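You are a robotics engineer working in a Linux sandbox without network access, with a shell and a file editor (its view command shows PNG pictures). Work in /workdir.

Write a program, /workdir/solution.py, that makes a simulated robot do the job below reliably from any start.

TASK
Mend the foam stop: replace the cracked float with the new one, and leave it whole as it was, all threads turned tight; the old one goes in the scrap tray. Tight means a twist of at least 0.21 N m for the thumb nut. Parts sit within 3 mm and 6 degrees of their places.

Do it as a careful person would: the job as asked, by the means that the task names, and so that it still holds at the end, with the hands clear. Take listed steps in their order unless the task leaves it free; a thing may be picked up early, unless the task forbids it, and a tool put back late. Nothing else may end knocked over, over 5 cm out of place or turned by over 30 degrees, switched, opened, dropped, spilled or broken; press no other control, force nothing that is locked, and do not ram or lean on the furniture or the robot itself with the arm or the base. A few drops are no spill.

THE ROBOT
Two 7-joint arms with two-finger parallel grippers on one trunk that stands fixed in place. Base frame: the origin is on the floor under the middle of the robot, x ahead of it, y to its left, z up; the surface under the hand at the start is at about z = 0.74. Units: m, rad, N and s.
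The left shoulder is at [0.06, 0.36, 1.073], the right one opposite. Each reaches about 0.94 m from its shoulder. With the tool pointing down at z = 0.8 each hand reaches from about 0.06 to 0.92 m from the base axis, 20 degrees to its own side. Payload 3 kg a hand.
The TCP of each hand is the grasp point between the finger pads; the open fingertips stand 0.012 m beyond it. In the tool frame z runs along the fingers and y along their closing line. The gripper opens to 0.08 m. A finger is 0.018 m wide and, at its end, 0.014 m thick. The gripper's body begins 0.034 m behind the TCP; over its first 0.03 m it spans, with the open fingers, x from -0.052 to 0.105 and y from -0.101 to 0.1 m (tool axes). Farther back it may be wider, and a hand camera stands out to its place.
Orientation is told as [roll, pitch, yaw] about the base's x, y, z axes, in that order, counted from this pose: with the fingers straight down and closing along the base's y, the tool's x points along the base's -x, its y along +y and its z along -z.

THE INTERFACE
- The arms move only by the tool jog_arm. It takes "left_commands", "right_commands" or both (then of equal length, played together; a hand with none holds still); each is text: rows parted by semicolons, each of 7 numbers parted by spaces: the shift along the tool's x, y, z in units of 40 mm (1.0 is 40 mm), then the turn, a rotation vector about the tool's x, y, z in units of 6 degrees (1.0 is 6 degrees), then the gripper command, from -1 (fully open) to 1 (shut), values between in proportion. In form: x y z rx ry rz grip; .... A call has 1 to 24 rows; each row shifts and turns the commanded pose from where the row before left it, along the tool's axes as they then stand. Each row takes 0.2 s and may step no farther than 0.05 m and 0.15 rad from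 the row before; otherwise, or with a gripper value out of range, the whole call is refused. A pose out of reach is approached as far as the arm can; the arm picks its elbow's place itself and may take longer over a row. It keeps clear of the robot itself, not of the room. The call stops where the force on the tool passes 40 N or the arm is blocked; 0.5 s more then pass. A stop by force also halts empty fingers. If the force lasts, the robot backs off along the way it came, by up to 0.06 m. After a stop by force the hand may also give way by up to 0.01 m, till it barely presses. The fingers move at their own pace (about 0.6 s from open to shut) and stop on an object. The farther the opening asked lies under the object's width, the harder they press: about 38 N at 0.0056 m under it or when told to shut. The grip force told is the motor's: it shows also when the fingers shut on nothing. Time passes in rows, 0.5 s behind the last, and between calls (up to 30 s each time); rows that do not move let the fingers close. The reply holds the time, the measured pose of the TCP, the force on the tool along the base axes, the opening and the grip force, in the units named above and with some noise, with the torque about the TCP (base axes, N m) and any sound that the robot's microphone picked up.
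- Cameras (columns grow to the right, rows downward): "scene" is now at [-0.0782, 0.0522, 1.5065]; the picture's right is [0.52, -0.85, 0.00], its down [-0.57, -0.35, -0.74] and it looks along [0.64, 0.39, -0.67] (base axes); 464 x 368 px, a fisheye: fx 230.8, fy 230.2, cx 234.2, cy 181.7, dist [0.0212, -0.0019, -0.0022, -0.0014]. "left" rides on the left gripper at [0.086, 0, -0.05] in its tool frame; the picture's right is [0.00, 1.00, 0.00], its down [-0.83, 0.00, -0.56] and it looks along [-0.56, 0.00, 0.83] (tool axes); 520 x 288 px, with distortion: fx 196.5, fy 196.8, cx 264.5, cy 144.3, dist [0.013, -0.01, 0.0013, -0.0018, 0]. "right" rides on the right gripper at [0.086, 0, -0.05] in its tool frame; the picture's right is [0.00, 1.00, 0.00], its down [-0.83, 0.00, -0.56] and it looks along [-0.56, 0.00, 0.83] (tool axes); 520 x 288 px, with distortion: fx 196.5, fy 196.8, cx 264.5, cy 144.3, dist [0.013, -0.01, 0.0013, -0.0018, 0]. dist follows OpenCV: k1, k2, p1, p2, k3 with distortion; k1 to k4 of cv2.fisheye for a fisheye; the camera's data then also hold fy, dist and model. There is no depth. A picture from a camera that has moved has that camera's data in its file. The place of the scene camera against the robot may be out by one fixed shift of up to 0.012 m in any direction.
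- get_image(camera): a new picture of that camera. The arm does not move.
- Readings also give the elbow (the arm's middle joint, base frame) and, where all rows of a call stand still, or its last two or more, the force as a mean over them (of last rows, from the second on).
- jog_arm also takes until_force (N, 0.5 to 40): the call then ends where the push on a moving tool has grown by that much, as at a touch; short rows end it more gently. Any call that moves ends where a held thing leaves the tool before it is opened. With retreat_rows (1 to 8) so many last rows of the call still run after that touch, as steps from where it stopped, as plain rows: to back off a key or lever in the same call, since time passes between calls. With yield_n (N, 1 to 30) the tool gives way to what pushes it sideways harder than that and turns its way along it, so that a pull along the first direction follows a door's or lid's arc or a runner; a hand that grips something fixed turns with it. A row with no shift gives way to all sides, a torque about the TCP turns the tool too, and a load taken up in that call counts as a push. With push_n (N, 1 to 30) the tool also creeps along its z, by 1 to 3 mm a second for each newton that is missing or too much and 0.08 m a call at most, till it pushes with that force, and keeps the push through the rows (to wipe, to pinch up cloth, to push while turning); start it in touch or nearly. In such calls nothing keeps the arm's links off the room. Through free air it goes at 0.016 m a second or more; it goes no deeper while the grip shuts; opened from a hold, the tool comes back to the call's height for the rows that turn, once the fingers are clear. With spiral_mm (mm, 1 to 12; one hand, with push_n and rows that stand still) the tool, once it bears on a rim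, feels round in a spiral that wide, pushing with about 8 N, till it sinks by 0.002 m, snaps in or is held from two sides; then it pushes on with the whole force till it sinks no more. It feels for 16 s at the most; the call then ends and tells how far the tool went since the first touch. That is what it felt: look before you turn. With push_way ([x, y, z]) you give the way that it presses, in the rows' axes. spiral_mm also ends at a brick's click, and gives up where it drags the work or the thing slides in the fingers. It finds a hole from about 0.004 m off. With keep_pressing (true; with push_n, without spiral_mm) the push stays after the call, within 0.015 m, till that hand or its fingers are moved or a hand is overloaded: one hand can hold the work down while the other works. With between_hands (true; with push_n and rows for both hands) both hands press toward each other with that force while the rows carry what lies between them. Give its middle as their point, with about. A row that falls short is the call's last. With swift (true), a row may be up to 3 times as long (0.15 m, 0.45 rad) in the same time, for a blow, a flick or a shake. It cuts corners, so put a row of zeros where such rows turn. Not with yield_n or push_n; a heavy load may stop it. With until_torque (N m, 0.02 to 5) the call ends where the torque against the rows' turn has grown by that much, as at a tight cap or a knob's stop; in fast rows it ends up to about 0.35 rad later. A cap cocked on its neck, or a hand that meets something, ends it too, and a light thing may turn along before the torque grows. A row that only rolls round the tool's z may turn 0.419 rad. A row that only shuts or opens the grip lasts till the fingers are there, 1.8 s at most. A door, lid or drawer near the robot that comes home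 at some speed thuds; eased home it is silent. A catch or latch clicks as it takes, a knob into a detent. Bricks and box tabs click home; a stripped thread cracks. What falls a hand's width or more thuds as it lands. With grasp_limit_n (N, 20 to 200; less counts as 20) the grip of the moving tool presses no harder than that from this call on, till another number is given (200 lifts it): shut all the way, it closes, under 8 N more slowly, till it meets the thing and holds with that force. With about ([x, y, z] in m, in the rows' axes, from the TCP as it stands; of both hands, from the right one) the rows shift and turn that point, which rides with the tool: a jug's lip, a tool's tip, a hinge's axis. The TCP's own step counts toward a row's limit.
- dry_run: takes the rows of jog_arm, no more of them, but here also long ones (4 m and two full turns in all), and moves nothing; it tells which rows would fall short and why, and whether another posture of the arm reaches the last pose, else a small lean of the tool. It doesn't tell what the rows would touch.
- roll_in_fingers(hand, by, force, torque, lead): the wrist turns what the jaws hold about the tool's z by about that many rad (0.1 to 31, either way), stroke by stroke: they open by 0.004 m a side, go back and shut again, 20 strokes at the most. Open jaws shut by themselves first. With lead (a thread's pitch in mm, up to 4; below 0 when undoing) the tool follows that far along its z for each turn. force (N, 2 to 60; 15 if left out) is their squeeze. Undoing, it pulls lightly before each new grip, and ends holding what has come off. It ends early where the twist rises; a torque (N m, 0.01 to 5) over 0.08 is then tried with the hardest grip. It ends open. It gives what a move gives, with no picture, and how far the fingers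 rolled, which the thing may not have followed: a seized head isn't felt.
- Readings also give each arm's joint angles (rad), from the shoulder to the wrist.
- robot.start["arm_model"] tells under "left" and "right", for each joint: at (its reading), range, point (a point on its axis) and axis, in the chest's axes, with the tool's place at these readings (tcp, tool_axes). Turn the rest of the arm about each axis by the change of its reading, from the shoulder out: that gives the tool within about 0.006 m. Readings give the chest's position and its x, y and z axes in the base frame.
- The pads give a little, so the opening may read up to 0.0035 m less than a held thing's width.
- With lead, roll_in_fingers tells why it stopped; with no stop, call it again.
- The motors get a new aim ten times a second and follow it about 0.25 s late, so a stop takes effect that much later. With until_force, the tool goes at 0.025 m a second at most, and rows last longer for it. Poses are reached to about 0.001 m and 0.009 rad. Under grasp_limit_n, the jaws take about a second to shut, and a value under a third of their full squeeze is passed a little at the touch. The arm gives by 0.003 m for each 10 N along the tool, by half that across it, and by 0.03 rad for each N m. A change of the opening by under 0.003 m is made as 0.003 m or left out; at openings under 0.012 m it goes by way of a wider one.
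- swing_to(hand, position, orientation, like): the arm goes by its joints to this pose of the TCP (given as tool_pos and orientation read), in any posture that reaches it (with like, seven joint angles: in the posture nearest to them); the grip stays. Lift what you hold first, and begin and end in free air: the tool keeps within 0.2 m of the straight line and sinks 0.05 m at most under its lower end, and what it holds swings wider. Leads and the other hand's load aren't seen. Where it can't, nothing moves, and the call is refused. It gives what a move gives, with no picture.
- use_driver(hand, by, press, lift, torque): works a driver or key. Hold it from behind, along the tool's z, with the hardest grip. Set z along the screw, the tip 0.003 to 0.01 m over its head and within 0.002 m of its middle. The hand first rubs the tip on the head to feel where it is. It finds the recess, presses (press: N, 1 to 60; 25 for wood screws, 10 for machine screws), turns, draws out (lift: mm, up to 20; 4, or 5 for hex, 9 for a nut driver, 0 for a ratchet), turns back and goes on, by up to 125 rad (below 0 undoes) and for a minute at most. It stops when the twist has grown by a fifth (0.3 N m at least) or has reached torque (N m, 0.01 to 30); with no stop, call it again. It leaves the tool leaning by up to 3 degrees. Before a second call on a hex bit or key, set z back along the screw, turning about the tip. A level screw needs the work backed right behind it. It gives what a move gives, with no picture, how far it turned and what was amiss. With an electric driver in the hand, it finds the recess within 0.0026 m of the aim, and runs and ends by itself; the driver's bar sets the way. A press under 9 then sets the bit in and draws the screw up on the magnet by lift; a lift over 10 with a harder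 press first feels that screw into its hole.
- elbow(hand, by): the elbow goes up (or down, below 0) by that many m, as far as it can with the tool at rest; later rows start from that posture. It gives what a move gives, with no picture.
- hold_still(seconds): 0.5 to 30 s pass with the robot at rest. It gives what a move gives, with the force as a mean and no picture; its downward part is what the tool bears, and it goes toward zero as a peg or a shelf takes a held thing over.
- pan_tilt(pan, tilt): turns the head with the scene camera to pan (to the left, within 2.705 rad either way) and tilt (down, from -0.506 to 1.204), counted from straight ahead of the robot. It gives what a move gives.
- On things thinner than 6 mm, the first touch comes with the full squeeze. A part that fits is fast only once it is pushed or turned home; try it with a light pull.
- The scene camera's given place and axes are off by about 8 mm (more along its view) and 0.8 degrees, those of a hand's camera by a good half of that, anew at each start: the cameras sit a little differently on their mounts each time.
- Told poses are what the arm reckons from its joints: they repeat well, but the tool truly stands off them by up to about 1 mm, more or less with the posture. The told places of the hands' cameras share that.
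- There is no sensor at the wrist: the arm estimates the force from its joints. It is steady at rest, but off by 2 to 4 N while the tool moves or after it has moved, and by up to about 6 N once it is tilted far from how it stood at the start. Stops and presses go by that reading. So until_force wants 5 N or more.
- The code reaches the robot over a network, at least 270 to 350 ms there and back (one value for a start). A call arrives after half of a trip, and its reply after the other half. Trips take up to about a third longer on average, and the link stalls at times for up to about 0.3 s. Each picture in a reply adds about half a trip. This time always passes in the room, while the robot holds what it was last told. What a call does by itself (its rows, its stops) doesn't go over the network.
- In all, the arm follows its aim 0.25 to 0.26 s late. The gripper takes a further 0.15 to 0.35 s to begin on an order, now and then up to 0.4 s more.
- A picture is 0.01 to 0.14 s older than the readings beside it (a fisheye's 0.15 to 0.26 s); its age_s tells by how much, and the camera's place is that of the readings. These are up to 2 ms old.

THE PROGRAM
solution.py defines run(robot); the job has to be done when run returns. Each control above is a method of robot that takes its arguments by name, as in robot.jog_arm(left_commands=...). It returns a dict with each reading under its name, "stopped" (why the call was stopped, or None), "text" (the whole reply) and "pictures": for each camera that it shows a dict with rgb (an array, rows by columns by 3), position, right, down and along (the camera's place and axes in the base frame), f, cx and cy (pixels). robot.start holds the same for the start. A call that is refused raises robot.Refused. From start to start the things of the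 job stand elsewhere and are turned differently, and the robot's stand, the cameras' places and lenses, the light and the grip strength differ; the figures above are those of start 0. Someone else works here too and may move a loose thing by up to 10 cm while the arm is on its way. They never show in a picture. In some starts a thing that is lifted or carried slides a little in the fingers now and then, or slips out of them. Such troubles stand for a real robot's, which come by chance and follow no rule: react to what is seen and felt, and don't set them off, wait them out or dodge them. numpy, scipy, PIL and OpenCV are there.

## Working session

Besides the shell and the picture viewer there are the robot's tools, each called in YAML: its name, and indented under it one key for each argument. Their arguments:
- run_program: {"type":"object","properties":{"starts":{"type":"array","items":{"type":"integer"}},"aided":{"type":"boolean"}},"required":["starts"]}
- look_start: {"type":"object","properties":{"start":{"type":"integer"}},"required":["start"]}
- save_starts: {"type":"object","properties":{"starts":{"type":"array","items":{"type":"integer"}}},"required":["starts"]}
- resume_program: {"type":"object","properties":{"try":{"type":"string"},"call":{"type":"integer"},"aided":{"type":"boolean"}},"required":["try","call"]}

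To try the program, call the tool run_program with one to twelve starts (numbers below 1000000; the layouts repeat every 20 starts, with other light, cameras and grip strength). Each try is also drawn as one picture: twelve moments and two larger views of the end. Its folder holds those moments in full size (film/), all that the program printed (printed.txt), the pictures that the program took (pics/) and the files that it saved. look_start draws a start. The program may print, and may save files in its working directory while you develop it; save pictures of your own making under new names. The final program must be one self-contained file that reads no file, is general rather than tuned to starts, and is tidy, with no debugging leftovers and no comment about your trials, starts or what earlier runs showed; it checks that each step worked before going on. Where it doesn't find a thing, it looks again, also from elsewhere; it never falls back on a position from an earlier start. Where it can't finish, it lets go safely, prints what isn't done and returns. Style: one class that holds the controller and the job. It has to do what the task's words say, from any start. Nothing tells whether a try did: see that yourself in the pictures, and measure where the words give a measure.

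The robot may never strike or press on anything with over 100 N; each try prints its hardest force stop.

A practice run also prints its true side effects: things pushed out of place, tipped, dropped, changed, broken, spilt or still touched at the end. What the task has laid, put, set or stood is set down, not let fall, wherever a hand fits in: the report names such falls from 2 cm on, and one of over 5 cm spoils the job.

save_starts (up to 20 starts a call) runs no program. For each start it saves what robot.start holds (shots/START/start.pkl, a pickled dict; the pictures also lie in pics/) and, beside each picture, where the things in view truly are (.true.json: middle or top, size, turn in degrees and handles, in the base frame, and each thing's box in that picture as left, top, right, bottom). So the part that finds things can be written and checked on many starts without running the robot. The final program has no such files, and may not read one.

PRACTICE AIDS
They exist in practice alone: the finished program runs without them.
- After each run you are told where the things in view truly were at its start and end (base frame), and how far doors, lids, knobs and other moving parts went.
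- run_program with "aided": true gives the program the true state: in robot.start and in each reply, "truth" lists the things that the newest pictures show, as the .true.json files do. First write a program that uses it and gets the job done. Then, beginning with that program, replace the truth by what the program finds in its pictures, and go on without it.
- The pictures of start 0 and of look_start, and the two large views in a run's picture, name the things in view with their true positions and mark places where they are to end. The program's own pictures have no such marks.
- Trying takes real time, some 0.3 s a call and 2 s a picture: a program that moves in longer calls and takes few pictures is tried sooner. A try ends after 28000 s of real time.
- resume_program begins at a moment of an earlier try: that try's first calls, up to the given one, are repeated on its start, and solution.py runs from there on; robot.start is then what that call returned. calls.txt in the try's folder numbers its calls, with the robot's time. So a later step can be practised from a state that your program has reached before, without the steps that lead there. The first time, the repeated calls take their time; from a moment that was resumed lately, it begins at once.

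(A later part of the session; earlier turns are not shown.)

```bash
cd /workdir/dev; sed -n 330,760p main.py
```

```text
                edges.append([a[keep] for a in (ring, sum(faces), steps, (facing == 1) & (r > 0.008))])
            if normals[i, 0] > 0.1 and opaque:
                flank(r, h, sides[i])
    points, outward, steps, outline = (np.concatenate(column) for column in zip(*edges))
    if not opaque:
        return points, outward, steps, outline
    sight = np.geomspace(0.0008, 0.05, 14)[:, None, None] * unit(eye - points)
    lifted = points + 0.0002 * unit(outward)
    free = ~inside_section(kind.sections[0], lifted + sight).any(axis=0)
    outline &= ~inside_section(kind.sections[0], lifted - sight).any(axis=0)
    return points[free], outward[free], steps[free], outline[free]


def find_edges(view, name, centre, frame, reach):
    """Searches `reach` pixels across each modelled edge. Gives for each of the model's points (in the part's axes)
    the direction of search, the pixel found, how clear the edge is there, and the length that it stands for."""
    local, outward, steps, outline = edge_points(name, (view.eye - centre) @ frame, view.focal[0])
    points = centre + local @ frame.T
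    pixels, seen = in_sight(view, points)
    strokes = 10 * (project(view, points + 0.1 * steps @ frame.T) - pixels)
    across = unit(strokes)[:, ::-1] * [1, -1]
    across *= np.sign(np.sum(across * (project(view, points + 1e-4 * outward @ frame.T) - pixels), axis=1))[:, None]
    offsets = np.arange(-reach - 2.5, reach + 2.6, 0.5)
    lines = pixels[:, None] + offsets[None, :, None] * across[:, None]
    lab, cue = sample(view.lab, lines), sample(view.cues[name], lines)
    slope = np.linalg.norm(lab[:, 6:-4] - lab[:, 4:-6], axis=2)
    inner, outer = np.maximum(cue[:, :-10], cue[:, 2:-8]), cue[:, 8:-2]
    gate = np.where(outline[:, None], np.clip(inner - 0.8 * outer, 0, 1), np.maximum(inner, outer))
    offsets = offsets[5:-5]
    peak = np.zeros(slope.shape, bool)
    peak[:, 1:-1] = (slope[:, 1:-1] >= slope[:, :-2]) & (slope[:, 1:-1] > slope[:, 2:])
    merit = np.sqrt(slope) * gate * peak * np.exp(-0.5 * (offsets / reach) ** 2)
    best, row = np.clip(merit.argmax(axis=1), 1, len(offsets) - 2), np.arange(len(local))
    low, top, high = slope[row, best - 1], slope[row, best], slope[row, best + 1]
    shift = offsets[best] + 0.25 * np.clip((low - high) / np.minimum(low - 2 * top + high, -1e-6), -1, 1)
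    return SimpleNamespace(
        local=local, across=across, pixels=pixels + shift[:, None] * across, outline=outline,
        clear=ramp(top, 1.5, 5.0) * ramp(gate[row, best], 0.1, 0.5) * peak[row, best] * seen,
        length=np.where(seen, np.clip(np.linalg.norm(strokes, axis=1), 0.01, 5), 2))


def fit_edges(scene, spread, reaches=(0.008, 0.006, 0.004, 0.002, 0.001, 0.001)):
    """Adjusts the unknowns x, zero within `spread` beforehand, till the modelled edges lie on those in the
    pictures. scene(x) lists (view, name, centre, frame). Returns x, the share of the edges that is matched all
    round, and the evidence for x: the length of the edges matched, less a part of the rest."""
    x = np.zeros(len(spread))
    scale = np.mean([view.focal[0] / np.linalg.norm(centre - view.eye) for view, _, centre, _ in scene(x)])
    for reach in np.clip(np.round(scale * np.array(reaches)), 2, 30):
        if any(np.linalg.norm(centre - view.eye) < 0.045 for view, _, centre, _ in scene(x)):
            return x, 0.0, 0.0
        found = [find_edges(*item, reach) for item in scene(x)]
        across, outline, clear, length = (np.concatenate([getattr(edges, field) for edges in found])
                                          for field in ("across", "outline", "clear", "length"))
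        weight = clear * length / length.mean()
        if weight.mean() < 0.1:
            return x, 0.0, 0.0

        def misses(values):
            return np.sum(across * np.vstack([project(view, centre + edges.local @ frame.T) - edges.pixels
                                              for (view, _, centre, frame), edges in zip(scene(values), found)]), axis=1)

        miss = misses(x)
        slopes = np.column_stack([(misses(x + step) - miss) / 0.01 for step in np.diag(0.01 * spread)])
        move = np.zeros(len(x))
        for width in reach * np.array([0.6, 0.4, 0.3, 0.3]):
            weighted = slopes.T * weight / (1 + ((miss + slopes @ move) / width) ** 2) ** 2
            move = -np.linalg.solve(weighted @ slopes + 4 * np.eye(len(x)), weighted @ miss + 4 * x / spread)
        x = x + move * spread
    matched = clear * np.exp(-0.5 * ((miss + slopes @ move) / np.hypot(0.6, 0.0004 * scale)) ** 2)
    expected = np.where(outline, 1, 0.5)
    sides = np.maximum(circle(1, 0, 8)[:, :2] @ across.T, 0) ** 8 * length * expected
    shares = sides @ matched / (sides.sum(axis=1) + 1e-9)
    return x, np.sort(shares)[:7].mean(), length @ (matched - 0.4 * expected) / scale


def fit_part(view, name, centre, axis, spread, basis=np.eye(3)):
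    """The part's pose near the given one. `spread` tells how far it may be shifted along, and turned about,
    the columns of `basis`."""
    start = frame_of(axis)

    def pose(x):
        return centre + basis @ x[:3], turn(basis @ x[3:]) @ start

    x, score, evidence = fit_edges(lambda x: [(view, name, *pose(x))], np.array(spread))
    centre, frame = pose(x)
    return SimpleNamespace(centre=centre, axis=frame[:, 2], score=score, evidence=evidence)


def best_fit(fits, least=FAINT):
    """Of the fits that match at least that well, the one with the most evidence; None if there is none."""
    return max((fit for fit in fits if fit and fit.score > least), key=lambda fit: fit.evidence, default=None)


class FoamStopJob:
    """The controller and the job. A step that goes wrong raises RuntimeError and is tried again."""

    def __init__(self, robot):
        self.robot = robot
        self.state = robot.start
        self.aim = {hand: self.measured(hand) for hand in SIDE}  # the poses as commanded
        self.jaws = dict.fromkeys(SIDE, 0.08)  # the openings as commanded
        self.mount = {hand: np.zeros(6) for hand in SIDE}  # how each camera sits off its told place
        self.table = 0.74
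        self.rod = {}  # foot of the rod's axis, as each hand finds it
        self.pipes = None  # heading of the stop's two fittings
        self.tray = None
        self.parts = dict.fromkeys(PARTS)  # where each part rests; None while it is held or lost
        self.last_place = {}  # where each part was last seen, or slipped from
        self.mirages = {name: [] for name in PARTS}  # places where a part seemed to be from afar, but was not
        self.held = None
        self.chosen, self.failures = None, []  # the hand and pose last chosen, and those with which a step went wrong
        self.wood_room = self.edge_room = self.tall_room = self.surface = None  # maps of the table

    # Moving

    def measured(self, hand):
        """The hand's pose as read, its yaw unwound by the last joint's angle."""
        pose = np.r_[self.state[f"{hand}_tool_pos"], self.state[f"{hand}_orientation"]]
        wrist = pose[:3] - HAND_LENGTH * tool_axes(pose)[:, 2]
        wound = heading(wrist[:2] - SHOULDER[hand]) + SIDE[hand] * self.state[f"{hand}_joint angles"][6]
        pose[5] = wound + wrap(pose[5] - wound)
        return pose

    def command(self, hand, control, goal=None, /, **options):
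        """Calls a control that moves `hand`, to `goal` if that is known. Returns why it was stopped, if it was."""
        self.state = getattr(self.robot, control)(**options)
        pose, stopped = self.measured(hand), self.state["stopped"]
        if goal is not None and np.all(np.abs(pose - goal) < [0.0025] * 3 + [0.025] * 3):
            pose = goal + 0.3 * (pose - goal)
        self.aim[hand] = pose
        if self.held and ("left the tool" in (stopped or "") or self.state[f"{self.held.hand}_opening"] < 0.012):
            name, self.held = self.held.name, None
            self.last_place[name] = pose[:3]
            raise RuntimeError(f"the {PARTS[name].label} has slipped out of the fingers")
        return stopped

    def rows(self, hand, poses):
        axes = tool_axes(poses)
        shifts = np.einsum("ni,nij->nj", np.diff(poses[:, :3], axis=0), axes[:-1]) / 0.04
        turns = Rotation.from_matrix(axes[:-1].transpose(0, 2, 1) @ axes[1:]).as_rotvec() / np.radians(6)
        grip = np.full(len(shifts), 1 - self.jaws[hand] / 0.04)
        return {f"{hand}_commands": "; ".join(" ".join(f"{value:.5f}" for value in row)
                                              for row in np.column_stack([shifts, turns, grip]))}

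    @staticmethod
    def line(start, goal, stride, swing):
        change = goal - start
        count = max(np.linalg.norm(change[:3]) / stride, np.linalg.norm(change[3:]) / swing, 1)
        return np.linspace(start, goal, int(np.ceil(count)) + 1)

    def jog(self, hand, goal, stride, swing=0.13, **options):
        """Goes straight to `goal` in rows of that size. Returns why it was stopped, if it was."""
        poses = self.line(self.aim[hand], goal, stride, swing)
        for first in range(0, len(poses) - 1, 24):
            part = poses[first:first + 25]
            stopped = self.command(hand, "jog_arm", part[-1], **self.rows(hand, part), **options)
            if stopped:
                return stopped
        return None

    def move(self, hand, goal, stride=None):
        """Goes through free air to `goal`, more gently with a part in the hand."""
        for _ in range(3):
            if np.all(np.abs(goal - self.aim[hand]) < [0.002] * 3 + [0.02] * 3):
                return
            stopped = self.jog(hand, goal, stride or (0.025 if self.held else 0.045), 0.1 if self.held else 0.13)
            if stopped:
                raise RuntimeError(f"the {hand} hand was stopped on its way: {stopped}")
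        raise RuntimeError(f"the {hand} hand does not reach its aim")

    def lower(self, hand, depth, stride):
        """Goes straight down by `depth`, or till the hand or its load touches. Returns whether it touched."""
        return bool(self.jog(hand, shifted(self.aim[hand], -depth * UP), stride, until_force=6))

    def rise(self, hand):
        """Goes straight up to a height for looking, and clear of the rod if it is near."""
        pose = self.aim[hand]
        height = min(pose[2] + HOVER, max(pose[2], self.table + 0.16))
        if self.rod and gap(pose, self.rod[hand]) < 0.05:
            height = max(height, self.over_rod(hand, pose))
        if height > pose[2] + 0.002:
            stopped = self.jog(hand, shifted(pose, (height - pose[2]) * UP), 0.012)
            if stopped:
                raise RuntimeError(f"the {hand} hand was stopped on its way up: {stopped}")

    def set_jaws(self, hand, opening, force=30):
        self.jaws[hand] = min(opening, 0.08)
        self.jog(hand, self.aim[hand], 1, grasp_limit_n=force)

    # Planning

    def obstacles(self):
        """What stands on the table, as upright cylinders: x, y, top and radius."""
        foot = self.rod["right"]
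        things = [(foot + ROD_TOP * UP, 0.005), (foot + 0.053 * UP, 0.036)]
        if self.pipes is not None:
            things += [(foot + side * way * level(self.pipes) + 0.032 * UP, 0.011)
                       for side in (-1, 1) for way in (0.044, 0.056, 0.068)]
        if self.tray:
            corners = np.array([(1, 1), (-1, 1), (-1, -1), (1, -1), (1, 1)]) * TRAY / 2
            for start, end in zip(corners, corners[1:]):
                things += [(self.tray.centre + self.tray.axes @ [x, y, TRAY_HEIGHT], 0.003)
                           for x, y in np.linspace(start, end, 16)]
        for name, part in self.parts.items():
            if part:
                kind, top = PARTS[name], part.centre + half_height(name, part.axis) * UP
                way = max(kind.half - 0.6 * kind.radius, 0) * part.axis * [1, 1, 0]
                things += [(top + side * way, kind.radius) for side in (-1, 0, 1)]
        return np.array([(*top, radius) for top, radius in things])

    def outline(self, hand):
        """Points on the hand and its load, in the tool's axes."""
        if not self.held:
            return hand_points(self.jaws[hand])
        kind, frame = PARTS[self.held.name], frame_of(self.held.axis)
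        load = np.vstack([circle(share * kind.radius, end * kind.half, 12) for end in (-1, 1) for share in (0.5, 1)])
        return np.vstack([hand_points(self.held.width + 0.015), self.held.centre + load @ frame.T])

    def clearance(self, hand, poses, obstacles):
        """For each pose, the least distance of the arm and its load from the obstacles and from anything tall."""
        points = poses[:, None, :3] + self.outline(hand) @ tool_axes(poses).transpose(0, 2, 1)
        middles, radii = arm_spheres(hand, poses)
        points, radii = np.hstack([points, middles]), np.r_[np.zeros(points.shape[1]), radii]
        beside, above = gap(points[:, :, None], obstacles) - obstacles[:, 3], points[..., 2:] - obstacles[:, 2]
        apart = np.where((beside > 0) & (above > 0), np.hypot(beside, above), np.maximum(beside, above)).min(axis=2)
        height = points[..., 2] - self.table
        feet = points[..., :2] - height[..., None] * [TALL_LEAN, 0]
        room = sample(self.tall_room, (feet - GRID[0, 0])[..., ::-1] / CELL)
        return (np.minimum(apart, np.maximum(room, height - TALL)) - radii).min(axis=1)

    def over_rod(self, hand, pose):
        """The height of the TCP at which the hand and its load pass over the rod."""
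        lowest = (self.outline(hand) @ tool_axes(pose)[2]).min()
        return self.table + ROD_TOP + (0.025 if self.held else 0.045) - lowest

    def route(self, hand, goal):
        """Corners of the lowest clear way to `goal`: up, across and down."""
        obstacles, start = self.obstacles(), self.aim[hand]
        margin = min(0.03, self.clearance(hand, np.array([start, goal]), obstacles).min() - 0.002)
        across = self.line(start, goal, 0.01, 0.08)
        across[:, 2] = max(start[2], goal[2])
        while across[0, 2] < self.table + TALL + 0.1 and self.clearance(hand, across, obstacles).min() < margin:
            across[:, 2] += 0.02
        return [across[0], across[-1], goal]

    def travel(self, hand, goal):
        for corner in self.route(hand, goal):
            self.move(hand, corner)

    def park(self, hand):
        self.travel(hand, np.array([0.36, 0.47 * SIDE[hand], self.table + 0.36, 0, 0, -0.3 * SIDE[hand]]))

    def postures(self, hand, point, tilt, offset=np.zeros(3), yaws=None, cost=0.0):
        """The clear poses that put `offset` (tool's axes) on `point`, each as (cost, hand, pose)."""
        bearing = heading(point[:2] - SHOULDER[hand])
        turns = WRIST_TURNS if yaws is None else 0.8 + wrap(SIDE[hand] * (bearing - np.array(yaws)) - 0.8)
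        poses = np.array([[*point, 0, tilt, bearing - SIDE[hand] * angle] for angle in turns])
        poses[:, :3] -= tool_axes(poses) @ offset
        obstacles = self.obstacles()
        obstacles[gap(obstacles, point) < 0.03, 2] = 0
        rooms = self.clearance(hand, poses, obstacles)
        costs = cost + 2 * ramp(rooms, 0.03, 0) ** 2 + 0.08 * np.abs(poses[:, 5] - self.aim[hand][5])
        for failed_hand, failed in self.failures:
            alike = np.abs(poses - failed) < [0.04] * 3 + [1, 0.2, 0.5]
            costs += alike[:, :3].all(axis=1) + 2 * (failed_hand == hand) * alike.all(axis=1)
        return [(cost + strain(hand, pose), hand, pose) for cost, pose, room in zip(costs, poses, rooms) if room > 0.001]

    def hover(self, hand, pose):
        """The pose from which the hand goes straight down to `pose`."""
        height = self.over_rod(hand, pose) if gap(pose, self.rod[hand]) < 0.05 else 0
        return shifted(pose, max(height - pose[2], 0.04 if self.held else HOVER) * UP)

    def choose(self, postures, purpose, descend=True):
        """The cheapest posture that the arm reaches, the other hand being out of its way."""
        for _, hand, pose in sorted(postures, key=lambda posture: posture[0])[:16]:
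            self.park("left" if hand == "right" else "right")
            corners = [self.aim[hand], *self.route(hand, self.hover(hand, pose) if descend else pose), pose]
            poses = np.vstack([corners[0], *(self.line(a, b, 0.2, 0.5)[1:] for a, b in zip(corners, corners[1:]))])
            if len(poses) <= 25 and "fall short" not in self.robot.dry_run(**self.rows(hand, poses))["text"]:
                self.chosen = hand, pose
                return self.chosen
        raise RuntimeError(f"no hand reaches {purpose}")

    def free_spots(self, hand):
        """Bare places on the table near the stop, with room around them, far from its edge and off the ways along
        which parts are carried to and from the rod; the handiest first."""
        spots = GRID[::7, ::7].reshape(-1, 2)
        room, edge = self.wood_room[::7, ::7].ravel(), self.edge_room[::7, ::7].ravel()
        obstacles = self.obstacles()
        apart = (gap(spots[:, None], obstacles) - obstacles[:, 3]).min(axis=1)
        ways = np.vstack([np.linspace(self.rod[hand], thing.centre, 12)
                          for thing in (self.tray, *self.parts.values()) if thing])
        cost = (4 * gap(spots, self.rod[hand]) + ((gap(spots, SHOULDER[hand]) - 0.52) / 0.2) ** 2
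                + 3 * ramp(room, 0.1, 0.04) ** 2 + 3 * ramp(apart, 0.11, 0.04) ** 2 + 3 * ramp(edge, 0.25, 0.05) ** 2
                + ramp(gap(spots[:, None], ways).min(axis=1), 0.08, 0.03))
        return [(cost[i], np.r_[spots[i], self.table]) for i in np.argsort(cost)[:30:2]
                if room[i] > 0.045 and apart[i] > 0.045]

    # Seeing

    def look(self, hand):
        picture = self.robot.get_image(camera=hand)["pictures"][hand]
        return remount(make_view(picture, self.measured(hand), self.state[f"{hand}_opening"]), self.mount[hand])

    def map_table(self, views):
        """Maps the table: where it is bare, and where something large, such as the leaflet, stands on it."""
        def mask(cells, operation, size):
            return cv2.morphologyEx(cells.astype(np.uint8), operation, np.ones((int(size / CELL) | 1,) * 2, np.uint8))

        def distance(cells):
            return cv2.distanceTransform(cells.astype(np.uint8), cv2.DIST_L2, 5) * CELL

        def covered_by(*names):
            plans, seen = zip(*(plan_view(view, np.max([view.cues[name] for name in names], axis=0), self.table)
                                for view in views))
            return mask(np.sum(plans, axis=0) > 0.45 * np.sum(seen, axis=0), cv2.MORPH_OPEN, 0.03)

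        wood, known = covered_by("wood"), covered_by("wood", "tray", "new")
        front = GRID[np.argmax(wood.mean(axis=1) > 0.15), 0, 0]
        disc = cv2.getStructuringElement(cv2.MORPH_ELLIPSE, (int(0.14 / CELL) | 1,) * 2)
        tall = cv2.morphologyEx(1 - known, cv2.MORPH_OPEN, disc)
        for _ in range(12):
            tall = mask(tall, cv2.MORPH_DILATE, CELL * 2) & (1 - known)
        self.surface = (tall == 0) & (GRID[..., 0] >= front)
        tall[GRID[..., 0] < front + 0.1] = 0
        self.tall_room = distance(1 - tall) - 3 * distance(tall)
        self.wood_room = distance(mask(wood, cv2.MORPH_CLOSE, 0.015) & self.surface)
        self.edge_room = distance(self.surface)

    def guesses(self, view, name):
        """Places and axes at which the picture may show the part resting on the table."""
        if name == "tube":
            return self.rim_guesses(view)
        kind = PARTS[name]
        cue, found = ramp(view.cues[name], 0.55, 0.85) if name == "old" else view.cues[name], []
        for height, axes in ((min(kind.half, kind.radius), resting_axes(name)), (1.9 * kind.half, [UP])):
            plan = cv2.morphologyEx(plan_view(view, cue, self.table + height)[0], cv2.MORPH_CLOSE, np.ones((5, 5)))
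            places = peaks(blobs(plan, kind.radius) * self.surface, 0.06, 4)
            found += [(GRID[cell], axis) for cell in places for axis in axes]
        return found

    def rim_guesses(self, view):
        """The same for the glass tube, which shows by little more than its two rims."""
        kind, cue = PARTS["tube"], cv2.dilate(view.cues["rims"], np.ones((3, 3), np.uint8))
        layer = cache(lambda cells: plan_view(view, cue, self.table + cells * CELL)[0])
        rims = np.vstack([circle(kind.radius - 0.0015, end * kind.half, 16) for end in (-1, 1)])
        axes, plans = [UP, *level(np.radians(np.arange(0, 180, 6)))], []
        for axis in axes:
            points = np.round((rims @ frame_of(axis).T + half_height("tube", axis) * UP) / CELL).astype(int)
            plans.append(np.mean([np.roll(layer(z), (-x, -y), axis=(0, 1)) for x, y, z in points], axis=0))
        best = np.argmax(plans, axis=0)
        return [(GRID[cell], axes[best[cell]]) for cell in peaks(np.max(plans, axis=0) * self.surface, 0.25, 8)]

    def fit_resting(self, view, name, centre, axis):
        if gap(centre, self.rod["right"]) < 0.03:
            return fit_part(view, name, centre, axis, (0.003, 0.003, 0.005, 0.05, 0.05, 0.05))
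        lean = 0.01 if abs(axis[2]) > 0.98 else 0.1
        return fit_part(view, name, centre, axis, (0.01, 0.01, 0.001, lean, lean, 0.3))

    def spot(self, view, name):
        """The part anywhere in the picture, on the table or on the rod; None if it is not seen."""
        foot, kind = self.rod["right"], PARTS[name]
        taken = [part.centre for other, part in self.parts.items() if part and other != name]
        taken += [foot, *self.mirages[name]]
        poses = [(np.r_[place, self.table + half_height(name, axis)], axis) for place, axis in self.guesses(view, name)
                 if gap(np.array(taken), place).min() > 0.02]
        poses += [(foot + height * UP, UP) for height in np.arange(kind.seat, ROD_TOP + kind.half + 0.004, 0.007)]
        first = best_fit((self.fit_resting(view, name, *pose) for pose in poses), least=0.15)
        if not first or gap(first.centre, foot) < 0.03:
            return best_fit([first], kind.plain)
        sight = (first.centre - view.eye) / (first.centre[2] - view.eye[2])
        poses = [(first.centre + (self.table + half_height(name, axis) - first.centre[2]) * sight + shift, axis)
                 for axis in resting_axes(name) for shift in circle(0.004 * abs(axis[2]), 0, 4 if axis[2] else 1)]
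        return best_fit([first, *(self.fit_resting(view, name, *pose) for pose in poses)], kind.plain)

    def confirm(self, hand, name):
        """Looks whether the part is where, and which way up, it was thought to be. Notes what is seen."""
        view, kind, part = self.look(hand), PARTS[name], self.parts[name]
        signs = (1,) if kind.reversible or gap(part.centre, self.rod[hand]) < 0.03 else (1, -1)
        found = best_fit((self.fit_resting(view, name, part.centre, sign * part.axis) for sign in signs),
                         FAINT if part.sure else kind.plain - 0.05)
        if not (found and found.score > 0.5 and found.axis[2] > 0.98 and part.sure):
            found = best_fit([found, self.spot(view, name)])
        if not found:
            self.forget(name)
            raise RuntimeError(f"the {kind.label} is not seen where it was")
        self.note(name, found, sure=gap(found.centre, view.eye) < 0.15)

    def forget(self, name):
        """Counts a part as lost. A place where it was only seen from afar is passed over in the next search."""
        part, self.parts[name] = self.parts[name], None
        if not part.sure:
            self.mirages[name].append(part.centre)

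    def note(self, name, part, sure=False, fitted=False):
        """Records where a part rests. `sure`: it was seen from near; `fitted`: it is known to be in its seat."""
        if part:
            axis = -part.axis if PARTS[name].reversible and part.axis[2] < 0 else part.axis
            part = SimpleNamespace(centre=part.centre, axis=UP if axis[2] > 0.995 else axis, sure=sure, fitted=fitted)
            self.last_place[name] = part.centre
        self.parts[name] = part

    def spot_tray(self, view):
        """Notes where the picture shows the tray; returns it, or None."""
        plan = plan_view(view, view.cues["tray"] - view.cues["wood"], self.table + TRAY_HEIGHT * 0.75)[0]
        match, place, angle = match_rectangle(plan, TRAY, self.surface & (cv2.blur(plan, (25, 25)) > 0.15))
        if match < 0.5:
            return None
        self.tray = SimpleNamespace(centre=np.r_[place, self.table], axes=turn(angle * UP))
        return self.tray

    def search(self, find, label, near):
        """Looks at one place of the table after another, beginning at `near`, till find(view) gives something.
        The tool points at the place, so that neither the fingers nor their load hide it."""
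        places = [np.array([x, y]) for x in (0.35, 0.55, 0.75) for y in (-0.4, -0.15, 0.1, 0.35)]
        for distance, tilt in ((0.23, 0.3), (0.17, 0.5)):
            for place in [near[:2], *sorted(places, key=lambda place: gap(place, near))]:
                postures = [posture for hand in ([self.held.hand] if self.held else SIDE) for posture in self.postures(
                    hand, np.r_[place, self.table], self.aim[hand][4] if self.held else tilt, distance * UP,
                    cost=gap(self.aim[hand], place))]
                try:
                    hand, pose = self.choose(postures, "a place to look from", descend=False)
                except RuntimeError:
                    continue
                self.travel(hand, pose)
                found = find(self.look(hand))
                if found:
                    return found
            self.mirages = {name: [] for name in PARTS}
        raise LookupError(f"the {label} is nowhere to be seen")
```

```bash
cd /workdir/dev; sed -n 760,1170p main.py
```

```text
    def inspect(self):
        """Measures how the part sits in the fingers. If it has slid, then most likely straight down."""
        held = self.held
        view = self.look(held.hand)
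        centre, axis = self.load()
        basis = np.column_stack([np.cross(view.tool[:, 1], UP), view.tool[:, 1], UP])
        sunk, free = (best_fit((fit_part(view, held.name, centre - slide * UP, axis, spread, basis)
                                for slide in (0, 0.006, 0.012, 0.018, -0.006)))
                      for spread in ((0.0001, 0.001, 0.005, 0.005, 0.005, 0.005),
                                     (0.005, 0.001, 0.005, 0.005, 0.05, 0.005)))
        found = free if free and (not sunk or free.score > sunk.score + 0.12) else sunk
        if found:
            held.centre = (found.centre - view.tcp) @ view.tool * [1, 0, 1]
            axis = unit(found.axis @ view.tool * [1, 0, 1])
            if not held.axis[1] and axis @ held.axis < np.cos(0.05):
                held.axis = axis

    def load(self):
        """The middle and the axis of the held part, in the base frame."""
        pose = self.measured(self.held.hand)
        return pose[:3] + tool_axes(pose) @ self.held.centre, tool_axes(pose) @ self.held.axis

    # Getting to know the place

    def find_stop(self):
        """Looks at the table from above with both hands till the nut shows on top of the stop."""
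        views = []
        for x, y in ((0.42, 0.18), (0.55, 0.16), (0.36, 0.3), (0.6, 0.3)):
            for hand in sorted(SIDE, key=lambda hand: -SIDE[hand] * self.aim[hand][1]):
                self.move(hand, np.array([x, y * SIDE[hand], self.table + 0.4, 0, 0.1, 0]))
                views.append(self.look(hand))
            self.map_table(views)
            plans = [plan_view(view, view.cues["nut"], self.table + PARTS["nut"].seat)[0] for view in views]
            agreed = np.sort([blobs(plan, PARTS["nut"].radius) for plan in plans], axis=0)[-2]
            for cell in peaks(agreed * self.surface, 0.15, 1):
                return np.r_[GRID[cell], self.table], views
        raise LookupError("the foam stop is nowhere to be seen")

    def calibrate(self, hand):
        """Looks at the nut from several sides, which gives the rod's place and the camera's true mounting."""
        self.park("left" if hand == "right" else "right")
        self.mount[hand] = np.zeros(6)
        top = self.rod[hand] + PARTS["nut"].seat * UP
        bearing, views = heading(top[:2] - SHOULDER[hand]), []
        for angle, tilt, height in ((0, 0, 0.11), (-1.2, 0, 0.08), (1, 0, 0.07), (2.4, 0, 0.07), (2.1, TILT, 0.075)):
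            yaw = bearing - SIDE[hand] * angle
            postures = self.postures(hand, top + height * UP, tilt, yaws=yaw + np.array([0, -0.3, 0.3]))
            postures = [(abs(pose[5] - yaw), hand, pose) for _, _, pose in postures]
            try:
                self.travel(*self.choose(postures, "a view of the nut", descend=False))
                views.append(self.look(hand))
            except RuntimeError as trouble:
                print(f"One view is left out: {trouble}.")
        if len(views) >= 3:
            x, score, _ = fit_edges(lambda x: [(remount(v, x[:6]), "nut", top + x[6:], np.eye(3)) for v in views],
                                    np.array([0.004] * 3 + [0.007] * 3 + [0.01, 0.01, 0.003]),
                                    (0.018, 0.012, 0.008, 0.005, 0.003, 0.002, 0.001, 0.001))
            if score > 0.5:
                self.mount[hand] = x[:6]
                self.rod[hand] = self.rod[hand] + x[6:]
                return [remount(view, x[:6]) for view in views]
        raise RuntimeError(f"the nut is not seen well enough by the {hand} hand")

    def survey(self):
        foot, views = self.find_stop()
        self.rod = {hand: foot for hand in SIDE}
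        self.note("head", SimpleNamespace(centre=foot + PARTS["head"].seat * UP, axis=UP))
        for hand in SIDE:
            views += self.calibrate(hand)
        self.table = np.mean([foot[2] for foot in self.rod.values()])
        for name in ("old", "tube", "head", "nut"):
            seat = self.rod["right"] + PARTS[name].seat * UP
            self.note(name, SimpleNamespace(centre=seat, axis=UP), sure=True, fitted=True)
        self.map_table(views)
        plate = np.mean([plan_view(view, 1 - 2 * view.cues["wood"], self.table + 0.004)[0] for view in views], axis=0)
        self.pipes = match_rectangle(plate, PLATE, gap(GRID, self.rod["right"]) < 0.006)[2]
        if not any(self.spot_tray(view) for view in views[::-1]):
            self.search(self.spot_tray, "scrap tray", foot)
        self.note("new", best_fit(self.spot(view, "new") for view in views))
        return True

    # Handling parts

    def grasps(self, name, to_fit):
        """Postures for taking a part from where it rests. A part that is to be fitted is best taken as it is
        fitted; failing that, so that it can be set down upright, or nearer to that, or at least elsewhere."""
        kind, part = PARTS[name], self.parts[name]
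        tilts = [kind.tilt] if gap(part.centre, self.rod["right"]) < 0.015 else [0, TILT / 2, TILT, BACK_TILT]
        floor = max(part.centre[2] - half_height(name, part.axis), self.table)
        standing = abs(part.axis[2]) > 0.95
        yaws = [0] if standing else heading(part.axis) + np.arange(0, 4, 1 if kind.half < 0.03 else 2) * np.pi / 2
        goal = self.tray.centre if name == "old" else self.rod["right"]
        postures = []
        for hand, tilt, yaw in product(SIDE, tilts, yaws):
            self.jaws[hand] = min(2 * kind.radius + (0.02 if standing else 0.03), 0.08)
            axis = gripped(part.axis @ tool_axes(np.array([0, 0, 0, 0, tilt, yaw])))
            point = part.centre + kind.rise * np.clip(-2.5 * axis[2], -1, 1) * part.axis
            point[2] = max(point[2], floor + (0.019 if tilt else 0.015))
            if part.fitted:
                point[:2] = self.rod[hand][:2]
            cost = ((gap(goal, SHOULDER[hand]) - 0.5) / 0.33) ** 4 + 0.3 * (hand == "left")
            if part.axis[2] > 0.95:
                cost += 5 * (tilt != kind.tilt) if to_fit else abs(tilt)
            else:
                cost += 5 * abs(axis[1]) + (0 if name == "old" else 8 * resting_tilt(name, axis)[1])
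            for skew in [0] if standing else [0, -0.2, 0.2, -0.4, 0.4]:
                postures += self.postures(hand, point, tilt, yaws=None if standing else [yaw + skew],
                                          cost=cost + 5 * abs(skew))
        return postures

    def approach(self, name, to_fit):
        """Brings a hand's open fingers around the part, and returns that hand."""
        kind = PARTS[name]
        for _ in range(5):
            planned = self.parts[name]
            try:
                hand, pose = self.choose(self.grasps(name, to_fit), f"the {kind.label}")
            except RuntimeError:
                self.forget(name)
                raise
            self.travel(hand, self.hover(hand, pose))
            if planned.fitted:
                break
            self.confirm(hand, name)
            part = self.parts[name]
            if np.linalg.norm(part.centre - planned.centre) < 0.005 and same_way(name, part.axis, planned.axis):
                pose = shifted(pose, part.centre - planned.centre)
                break
        else:
            raise RuntimeError(f"the {kind.label} does not stay in one place")
        self.jog(hand, np.r_[pose[:2], self.aim[hand][2], pose[3:]], 0.01)
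        for _ in range(2):
            self.lower(hand, self.aim[hand][2] - pose[2], 0.005)
            if self.aim[hand][2] < pose[2] + 0.002:
                break
        if self.aim[hand][2] > pose[2] + 0.005:
            raise RuntimeError(f"something is in the way to the {kind.label}")
        if not planned.fitted:
            self.confirm(hand, name)
            offset = (self.parts[name].centre - part.centre) * [1, 1, 0]
            if np.linalg.norm(offset) > 0.005 or not same_way(name, self.parts[name].axis, part.axis):
                raise RuntimeError(f"the {kind.label} does not rest as it seemed to")
            if np.linalg.norm(offset) > 0.0015:
                self.jog(hand, shifted(self.aim[hand], offset), 0.003, until_force=6)
        return hand

    def unscrew(self, hand):
        for _ in range(6):
            stopped = self.command(hand, "roll_in_fingers", hand=hand, by=-31, force=35, lead=-PITCH_MM)
            if "come off" in (stopped or ""):
                return
        raise RuntimeError("the thumb nut does not come off its thread")

    def pick(self, name, to_fit):
        hand = self.approach(name, to_fit)
        kind, part, pose = PARTS[name], self.parts[name], self.measured(hand)
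        centre = (part.centre - pose[:3]) @ tool_axes(pose) * [1, 0, 1]
        if name == "nut" and gap(part.centre, self.rod[hand]) < 0.005 and part.centre[2] < self.table + ROD_TOP + 0.006:
            self.note(name, part, sure=True)
            self.unscrew(hand)
            centre = kind.rise * UP
        self.set_jaws(hand, 0)
        self.parts[name] = None
        width, axis = self.state[f"{hand}_opening"], gripped(part.axis @ tool_axes(pose))
        if abs(width + 0.001 - 2 * (kind.half if axis[1] else kind.radius)) > 0.005:
            raise RuntimeError(f"the fingers have not got the {kind.label}")
        self.held = SimpleNamespace(hand=hand, name=name, width=width, centre=centre, axis=axis)
        self.rise(hand)
        self.inspect()

    def release(self):
        """Lets go of the part where it is, draws the hand away and looks how the part has come to rest."""
        hand, name, width = self.held.hand, self.held.name, self.held.width
        centre, axis = self.load()
        upright = same_way(name, axis, UP)
        self.held = None
        self.note(name, SimpleNamespace(centre=centre, axis=UP if upright else axis), sure=upright)
        self.set_jaws(hand, width + 0.015)
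        self.rise(hand)
        self.confirm(hand, name)

    def resting_postures(self, place, tilt, cost=0.0):
        """Postures in which the held part rests on `place`."""
        held = self.held
        axis = tool_axes(np.array([0, 0, 0, 0, tilt, 0])) @ held.axis
        return self.postures(held.hand, place + half_height(held.name, axis) * UP, tilt, held.centre, cost=cost)

    def set_down(self, floor):
        """Lowers the held part till it rests at the height `floor`, and lets go."""
        hand, name = self.held.hand, self.held.name

        def height():
            centre, axis = self.load()
            return centre[2] - half_height(name, axis) - floor

        for _ in range(3):
            touched = self.lower(hand, max(height(), 0) + 0.008, 0.003)
            self.inspect()
            if touched and height() < 0.006:
                return self.release()
        raise RuntimeError(f"something is in the way under the {PARTS[name].label}")

    def put_aside(self):
        """Sets the held part down on a bare place, as near to upright as its grip allows."""
        held = self.held
        tilt, _ = resting_tilt(held.name, held.axis)
        postures = [posture for cost, spot in self.free_spots(held.hand)
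                    for posture in self.resting_postures(spot, tilt, cost)]
        hand, pose = self.choose(postures, f"a free place for the {PARTS[held.name].label}")
        self.travel(hand, self.hover(hand, pose))
        self.inspect()
        self.set_down(self.table)

    def put_in_tray(self):
        """Sets the held part down in the tray, whose place is looked at before and after. The part may
        lean a little when it is let go, which keeps the hand clear of the tray's rim."""
        held = self.held
        tray = self.search(self.spot_tray, "scrap tray", self.tray.centre)
        tilt, _ = resting_tilt(held.name, held.axis)
        postures = [posture for less, x in product((0, 0.2), (0, -0.02, 0.02)) for posture in self.resting_postures(
            tray.centre + tray.axes @ [x, 0, TRAY_FLOOR], tilt - less, 20 * abs(x) + 2 * less)]
        try:
            hand, pose = self.choose(postures, "the scrap tray")
        except RuntimeError:
            return self.put_aside()
        self.travel(hand, self.hover(hand, pose))
        self.inspect()
        self.set_down(self.table + TRAY_FLOOR)
        self.search(self.spot_tray, "scrap tray", tray.centre)

    def fitting_tilt(self):
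        """The tilt at which the held part goes upright onto the rod; None if its grip does not allow that."""
        tilts = PARTS[self.held.name].tilt + np.linspace(-0.1, 0.1, 41)
        leans = lean(self.held.name, self.held.axis, tilts)
        return tilts[leans.argmin()] if leans.min() < 0.02 else None

    def put_on_rod(self):
        """Lowers the held part over the rod into its seat, feeling for the way in where it bears on a rim.
        A part that is held amiss, or does not go on, is set aside to be taken afresh."""
        held = self.held
        if self.fitting_tilt() is None:
            return self.put_aside()
        seat = self.rod[held.hand] + self.loose_seat(held.name) * UP
        hand, pose = self.choose(self.postures(held.hand, seat, self.fitting_tilt(), held.centre), "the rod")
        self.travel(hand, self.hover(hand, pose))
        self.inspect()
        if self.fitting_tilt() is None:
            return self.put_aside()
        pose[4] = self.fitting_tilt()
        pose[:3] = seat - tool_axes(pose) @ held.centre
        self.jog(hand, self.hover(hand, pose), 0.01)
        for feel in (False, False, True, False, True, False):
            if feel:
                self.command(hand, "jog_arm", **self.rows(hand, np.array([self.aim[hand]] * 3)), push_n=8, spiral_mm=4,
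                             push_way=[float(value) for value in -tool_axes(self.aim[hand])[2]])
            else:
                self.lower(hand, self.load()[0][2] - seat[2] + 0.005, 0.003)
            self.inspect()
            if self.load()[0][2] < seat[2] + 0.0033:
                return self.release()
        print(f"The {PARTS[held.name].label} does not go onto its seat; it is taken afresh.")
        self.recover()
        return self.put_aside()

    @staticmethod
    def loose_seat(name):
        """The height to which a part sinks on the rod by itself."""
        return PARTS[name].seat + THREAD * (name == "nut")

    def is_aside(self, name):
        part = self.parts[name]
        return part.axis[2] > 0.98 and gap(part.centre, self.rod["right"]) > 0.1 and not self.in_tray(name, -0.02)

    def in_tray(self, name, margin=0.012):
        offset = (self.parts[name].centre - self.tray.centre) @ self.tray.axes
        return np.all(np.abs(offset[:2]) < np.array(TRAY) / 2 - margin) and offset[2] < TRAY_HEIGHT + 0.005

    def is_on_rod(self, name):
        part = self.parts[name]
        return (gap(part.centre, self.rod["right"]) < 0.005 and part.axis[2] > 0.99
                and part.centre[2] < self.table + self.loose_seat(name) + 0.004)

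    def recover(self):
        """Gets the hands back into free air after a step has gone wrong."""
        self.failures += [self.chosen] if self.chosen else []
        for hand in SIDE:
            if self.jaws[hand] == 0 and not (self.held and self.held.hand == hand):
                self.set_jaws(hand, max(self.state[f"{hand}_opening"] + 0.015, 0.045))
                self.command(hand, "hold_still", seconds=2)
            self.rise(hand)

    def persist(self, step):
        """Repeats a step till it tells that it is done, recovering from whatever goes wrong in it."""
        troubled = False
        for _ in range(14):
            try:
                if troubled:
                    troubled = False
                    self.recover()
                if step():
                    return
            except RuntimeError as trouble:
                print(f"Trying again: {trouble}.")
                troubled = True
        raise TimeoutError("a step has gone wrong too often")

    def bring(self, name, put, arrived, to_fit=False):
        """Tells whether `arrived` holds for where the part is seen. If not, takes it and moves it on by `put`."""
        if not self.held:
            if not self.parts[name]:
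                near = self.last_place.get(name, self.rod["right"])
                self.note(name, self.search(lambda view: self.spot(view, name), PARTS[name].label, near))
            if arrived(name):
                return True
            self.pick(name, to_fit)
        put()
        return False

    # The job

    def take_off(self, name):
        return self.bring(name, self.put_aside, self.is_aside)

    def refit(self, name):
        done = self.bring(name, self.put_on_rod, self.is_on_rod, to_fit=True)
        if done:
            self.note(name, self.parts[name], sure=True, fitted=True)
        return done

    def twists(self, hand, count, limit=0.6):
        """Turns the hand on, the way that tightens, in small steps; returns the twist met in each."""
        readings = []
        for _ in range(count):
            stopped = self.jog(hand, self.aim[hand] - [0, 0, 0, 0, 0, 0.08], 1, 0.03, until_torque=limit)
            readings.append(limit if "torque grew" in (stopped or "") else self.state[f"{hand}_ft_torque"][2])
        return readings

    def nip_up(self, hand):
        """Turns the nut on till the fingers skid; returns the twist that it stood, over that of the empty hand."""
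        pose = self.aim[hand].copy()
        pose[5] = heading(pose[:2] - SHOULDER[hand]) - 0.6 * SIDE[hand] + 0.3
        self.move(hand, pose)
        self.set_jaws(hand, 0, force=38)
        loaded = sorted(self.twists(hand, 5))[2:]
        self.set_jaws(hand, 0.05)
        return np.mean(loaded) - np.mean(self.twists(hand, 3))

    def tighten(self):
        """Runs the nut down its thread, and checks that it is home and stands the twist asked for."""
        kind = PARTS["nut"]
        hand = self.approach("nut", True)
        if not any(self.command(hand, "roll_in_fingers", hand=hand, by=31, force=15, lead=PITCH_MM, torque=0.3)
                   for _ in range(5)):
            raise TimeoutError("the thumb nut does not take its thread")
        twist = self.nip_up(hand)
        self.rise(hand)
        view = self.look(hand)
        nut = best_fit((self.fit_resting(view, "nut", self.rod[hand] + height * UP, UP)
                        for height in (kind.seat, kind.seat + THREAD)), kind.plain)
        if not nut:
            raise RuntimeError("the thumb nut is not seen on the rod")
        self.note("nut", nut, sure=True, fitted=True)
        return twist > TIGHT and nut.centre[2] < self.rod[hand][2] + kind.seat + 0.002

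    def clear_hands(self):
        """Sets down what is still held, and takes both hands away."""
        try:
            self.recover()
            if self.held:
                self.put_aside()
        except (RuntimeError, self.robot.Refused) as trouble:
            print(f"While letting go: {trouble}.")
        if self.held:
            hand, self.held = self.held.hand, None
            self.lower(hand, self.aim[hand][2] - self.table, 0.004)
            self.set_jaws(hand, 0.08)
            self.rise(hand)
        for hand in sorted(SIDE, key=lambda hand: self.aim[hand][2]) if self.rod else ():
            self.park(hand)

    def run(self):
        steps = [
            ("finding the things", self.survey),
            ("taking off the nut", lambda: self.take_off("nut")),
            ("taking off the head", lambda: self.take_off("head")),
            ("taking off the tube", lambda: self.take_off("tube")),
            ("scrapping the cracked float", lambda: self.bring("old", self.put_in_tray, self.in_tray)),
            ("fitting the new float", lambda: self.refit("new")),
            ("refitting the tube", lambda: self.refit("tube")),
            ("refitting the head", lambda: self.refit("head")),
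            ("refitting the nut", lambda: self.refit("nut")),
            ("tightening the nut", self.tighten),
        ]
        troubles = (RuntimeError, LookupError, TimeoutError, self.robot.Refused)
        try:
            while steps:
                self.persist(steps[0][1])
                steps.pop(0)
            print("The foam stop is mended, and the cracked float lies in the scrap tray.")
        except troubles as trouble:
            print(f"Stopped: {trouble}. Not done: {', '.join(title for title, _ in steps)}.")
        try:
            self.clear_hands()
        except troubles as trouble:
            print(f"The hands are not clear: {trouble}.")


def run(robot):
    FoamStopJob(robot).run()
```

```bash
cd /workdir/dev; cat off.py; cat wrap.py; cat build.sh; cat log.sh; diff main_022.py main.py
```

```text
import sys; sys.path.insert(0,'/workdir/dev')
from io_ import load,truth
import glob,json,time,pickle
from main import *
import main
np.set_printoptions(precision=4,suppress=True,linewidth=220)
CAM=np.array([[0,1,0],[-0.8280,0,-0.5607],[-0.5607,0,0.8280]])
def V(f,opening=0.08):
    p=load(f); A=np.array([p['right'],p['down'],p['along']]); tool=A.T@CAM
    tcp=p['position']-tool@np.array([0.086,0,-0.05])
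    pose=np.r_[tcp,Rotation.from_matrix(tool*[-1,1,-1]).as_euler('xyz')]
    v=make_view(p,pose,opening); v.rgb=p['rgb']; return v
def draw(view,items,size=300,margin=12):
    allp=[];F=[]
    for name,c,a in items:
        fr=frame_of(a); E=find_edges(view,name,c,fr,2); local,px,w=E.local,E.pixels,E.clear
        m=project(view,c+local@fr.T); allp.append(m); F.append((m,px,w))
    allp=np.concatenate(allp); allp=allp[allp[:,0]>-500]
    if not len(allp): allp=np.array([[0,0],[520,288]])
    mid=(allp.min(0)+allp.max(0))/2; half=(allp.max(0)-allp.min(0)).max()/2+margin; s=size/(2*half)
    M=np.array([[s,0,size/2-s*mid[0]],[0,s,size/2-s*mid[1]]])
    im=cv2.warpAffine(view.rgb,M,(size,size),flags=cv2.INTER_CUBIC)
    for m,px,w in F:
        for a,b,k in zip(m,px,w):
            cv2.circle(im,tuple(int(q) for q in np.round(M@[*a,1])),1,(0,255,0) if k>0.4 and np.linalg.norm(a-b)<1 else (255,0,0),-1)
    return im
def mont(ims,cols,out='/workdir/pics/a.png'):
    h,w=ims[0].shape[:2]; M=np.zeros((h*((len(ims)+cols-1)//cols),w*cols,3),np.uint8)
    for i,im in enumerate(ims): M[(i//cols)*h:(i//cols+1)*h,(i%cols)*w:(i%cols+1)*w]=im
    cv2.imwrite(out,M[:,:,::-1])
def job(i=0):
    return FoamStopJob(SimpleNamespace(start=pickle.load(open(f'/workdir/shots/{i%20}/start.pkl','rb'))))
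def mapim(j,T=None):
    im=np.zeros(GRID.shape[:2]+(3,),np.uint8); im[...,1]=np.clip(j.wood_room*1500,0,255); im[...,0]=(j.tall_room<=0)*200; im[...,2]=j.surface*90
    px=lambda p:(int((p[1]+0.7)/CELL),int((p[0]-0.12)/CELL))
    if T:
        for n,t in T.items():
            if 'centre' not in t: continue
            c=np.array(t['centre']); R=turn(np.radians(t['yaw'])*UP); s=np.array(t['size'])/2
            cv2.polylines(im,[np.array([px(c+R@(s*[a,b,0])) for a,b in ((1,1),(-1,1),(-1,-1),(1,-1))])],True,(255,255,255),1)
    if j.rod:
        for o in j.obstacles(): cv2.circle(im,px(o),max(1,int(o[3]/CELL)),(255,255,0),1)
    return im[::-1,::-1]
def J(run,k):
    j=job(0); d=pickle.load(open(f'/workdir/runs/{run}/step{k}.pkl','rb')); d.pop('n'); vars(j).update(d); j.run_=run; return j
def W(j,pic,opening=0.08):
    v=V(f'/workdir/runs/{j.run_}/pics/{pic}.png',opening); return remount(v,j.mount[pic.split('_')[1]])
def big(im,s=300): return cv2.resize(im,(s,s))
def looks(run):
    return pickle.load(open(f'/workdir/runs/{run}/data.pkl','rb'))[1]
def LV(l):
    p={**l['pic'],'rgb':cv2.imdecode(l['pic']['rgb'],1)}
    v=remount(make_view(p,l['pose'],l['opening']),l['mount']); v.rgb=p['rgb']; return v
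def runs(pat): return sorted(x.split('/')[-2] for x in glob.glob(f'/workdir/runs/{pat}/data.pkl'))


# ---- development wrapper (not part of the final program)
import time as _time
np.set_printoptions(precision=4, suppress=True, linewidth=220)
_TN = {v.label: k for k, v in PARTS.items()}


_ARM = []; _LOOKS = []


class _Spy:
    def __init__(self, robot):
        self._r = robot; self.start = robot.start; self.Refused = robot.Refused; self.n = 0; self.truth = {}; self.t = 0; self.npic = 0
        self._upd(robot.start)
    def _upd(self, r):
        self.t = r.get('time_s', self.t)
        for t in r.get('truth') or []:
            if 'centre' in t: self.truth[_TN.get(t['name'], t['name'])] = t
    def __getattr__(self, k):
        f = getattr(self._r, k)
        def g(**kw):
            self.n += 1
            if self.n > 750: raise SystemError('too many calls')
            r = f(**kw); self._upd(r)
            if 'right_elbow' in r: _ARM.append({k2: r[k2] for k2 in r if k2.endswith(('elbow', 'angles', 'tool_pos', 'orientation'))})
            if k == 'dry_run':
                if 'fall short' in r['text']: print('   dry', r['text'][:200].replace('\n', ' '))
            elif r.get('stopped') and 'as much as was asked' not in r['stopped']: print(f'   [{self.n} t={self.t:.0f}] {k} stopped: {r["stopped"]}')
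            return r
        return g


def _err(j, name, centre):
    t = j.robot.truth.get(name)
    return '' if t is None else f' err(mm) {np.round(1000 * (centre - np.array(t["centre"])), 1)} tilt {t.get("tilt")} yaw {t.get("yaw")}'


def _trace(name, after=None):
    f = getattr(FoamStopJob, name)
    def g(self, *a, **k):
        args = ' '.join(str(x) for x in a if isinstance(x, (str, bool)))
        if not after: print(f'[{self.robot.n} t={self.robot.t:.0f}] {name} {args}')
        r = f(self, *a, **k)
        if after: print(f'[{self.robot.n} t={self.robot.t:.0f}]   {name} {args}: {after(self, r, *a)}')
        return r
    setattr(FoamStopJob, name, g)


def _part(j, name):
    p = j.parts[name]
    return 'None' if not p else f'{p.centre} ax {p.axis} sure {p.sure}' + _err(j, name, p.centre)


_bf = best_fit
_last = [None, None]
def best_fit(fits, least=FAINT):
    fits = list(fits); r = _bf(fits, least)
    _last[1] = _last[0]; _last[0] = round(max([f.score for f in fits if f] + [0]), 2)
    return r


for _n in ('pick', 'put_aside', 'put_in_tray', 'put_on_rod', 'tighten', 'recover', 'clear_hands', 'search', 'unscrew', 'release'): _trace(_n)
_trace('confirm', lambda j, r, hand, name: f'sc {_last[0]} ' + _part(j, name))
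_trace('inspect', lambda j, r: f'{j.held.name} sc {_last[1]} {_last[0]} c {1000 * j.held.centre} ax {j.held.axis}' + _err(j, j.held.name, j.load()[0]))
_trace('calibrate', lambda j, r, hand: f'{len(r)} views mount {j.mount[hand]} rod {j.rod[hand]}' + _err(j, 'nut', j.rod[hand] + 0.153 * UP))
_trace('survey', lambda j, r: f'table {j.table:.4f} pipes {np.degrees(j.pipes):.0f} new {_last[0]} {_part(j, "new")}')
_trace('spot_tray', lambda j, r, v: 'None' if not r else f'{r.centre} {np.degrees(heading(r.axes[:, 0])):.0f}' + _err(j, 'scrap tray', r.centre))
_trace('choose', lambda j, r, ps, purpose: f'{r[0]} {r[1]} cost {[round(float(p[0]), 2) for p in ps if p[2] is r[1]]} of {len(ps)}')
_trace('nip_up', lambda j, r, hand: f'{r:.3f}')
_trace('twists', lambda j, r, hand, n: f'{r} grip {j.state[hand + "_grasp_force"]}')
_trace('lower', lambda j, r, hand, d, s: f'by {d:.4f} touched {r} z {j.aim[hand][2]:.4f} F {j.state[hand + "_ft_force"]}')


_look = FoamStopJob.look
def _look2(self, hand):
    n0 = len(_PICS); v = _look(self, hand)
    _LOOKS.append(dict(n=self.robot.n, hand=hand, pic=_PICS.pop(), pose=self.measured(hand), opening=v.opening, mount=self.mount[hand], truth=dict(self.robot.truth), held=self.held and dict(vars(self.held)), step=self._k))
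    return v
FoamStopJob.look = _look2
_PICS = []; _mv = make_view
def make_view(p, *a):
    _PICS.append({**p, 'rgb': cv2.imencode('.png', p['rgb'])[1]}); return _mv(p, *a)

RESUME = None
import pickle as _pk


def _step(name):
    f = getattr(FoamStopJob, name)
    def g(self, *a):
        if getattr(self, '_in', False): return f(self, *a)
        self._k = getattr(self, '_k', 0) + 1
        if RESUME and self._k < RESUME[1]: return
        if RESUME and self._k == RESUME[1]:
            d = _pk.load(open(f'/workdir/runs/{RESUME[0]}/step{self._k}.pkl', 'rb')); self.robot.n = d.pop('n'); vars(self).update(d); self.last_place.update({n: p.centre for n, p in self.parts.items() if p})
        print(f'=== step {self._k} at call {self.robot.n}')
        _pk.dump({**{k: v for k, v in vars(self).items() if k not in ('robot', 'state')}, 'n': self.robot.n}, open(f'step{self._k}.pkl', 'wb'))
        self._in = True
        try: return f(self, *a)
        finally: self._in = False
    setattr(FoamStopJob, name, g)


_step('persist')


def run(robot):
    try:
        FoamStopJob(_Spy(robot)).run()
    except Exception:
        import traceback; print(traceback.format_exc())
    _pk.dump((_ARM, _LOOKS), open('data.pkl', 'wb'))
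    print('\n' * 3000)
#!/bin/sh
cd /workdir; cat dev/main.py dev/wrap.py "$@" > solution.py; python -c "import ast;ast.parse(open('solution.py').read())"
#!/bin/sh
grep -v '^$' /workdir/runs/$1/printed.txt | grep -v 'a view of the nut' | cut -c1-${2:-200}
48c48
< TALL = 0.28  # height granted to whatever else stands on the table
---
> TALL, TALL_LEAN = 0.28, 0.28  # height granted to the leaflet, and the slope by which its face leans away at least
556,557c556,558
<         room = sample(self.tall_room, (points[..., 1::-1] - GRID[0, 0, ::-1]) / CELL)
<         return (np.minimum(apart, np.maximum(room + 0.15 * height, height - TALL)) - radii).min(axis=1)
---
>         feet = points[..., :2] - height[..., None] * [TALL_LEAN, 0]
>         room = sample(self.tall_room, (feet - GRID[0, 0])[..., ::-1] / CELL)
>         return (np.minimum(apart, np.maximum(room, height - TALL)) - radii).min(axis=1)
641,643c642,645
<         def share(cue):
<             plans, seen = zip(*(plan_view(view, view.cues[cue], self.table) for view in views))
<             return np.sum(plans, axis=0) / np.maximum(np.sum(seen, axis=0), 1)
---
>         def covered_by(*names):
>             plans, seen = zip(*(plan_view(view, np.max([view.cues[name] for name in names], axis=0), self.table)
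>                                 for view in views))
>             return mask(np.sum(plans, axis=0) > 0.45 * np.sum(seen, axis=0), cv2.MORPH_OPEN, 0.03)
645,646c647
<         wood = mask(share("wood") > 0.45, cv2.MORPH_OPEN, 0.03)
<         known = wood | mask(share("tray") > 0.3, cv2.MORPH_OPEN, 0.03)
---
>         wood, known = covered_by("wood"), covered_by("wood", "tray", "new")
```

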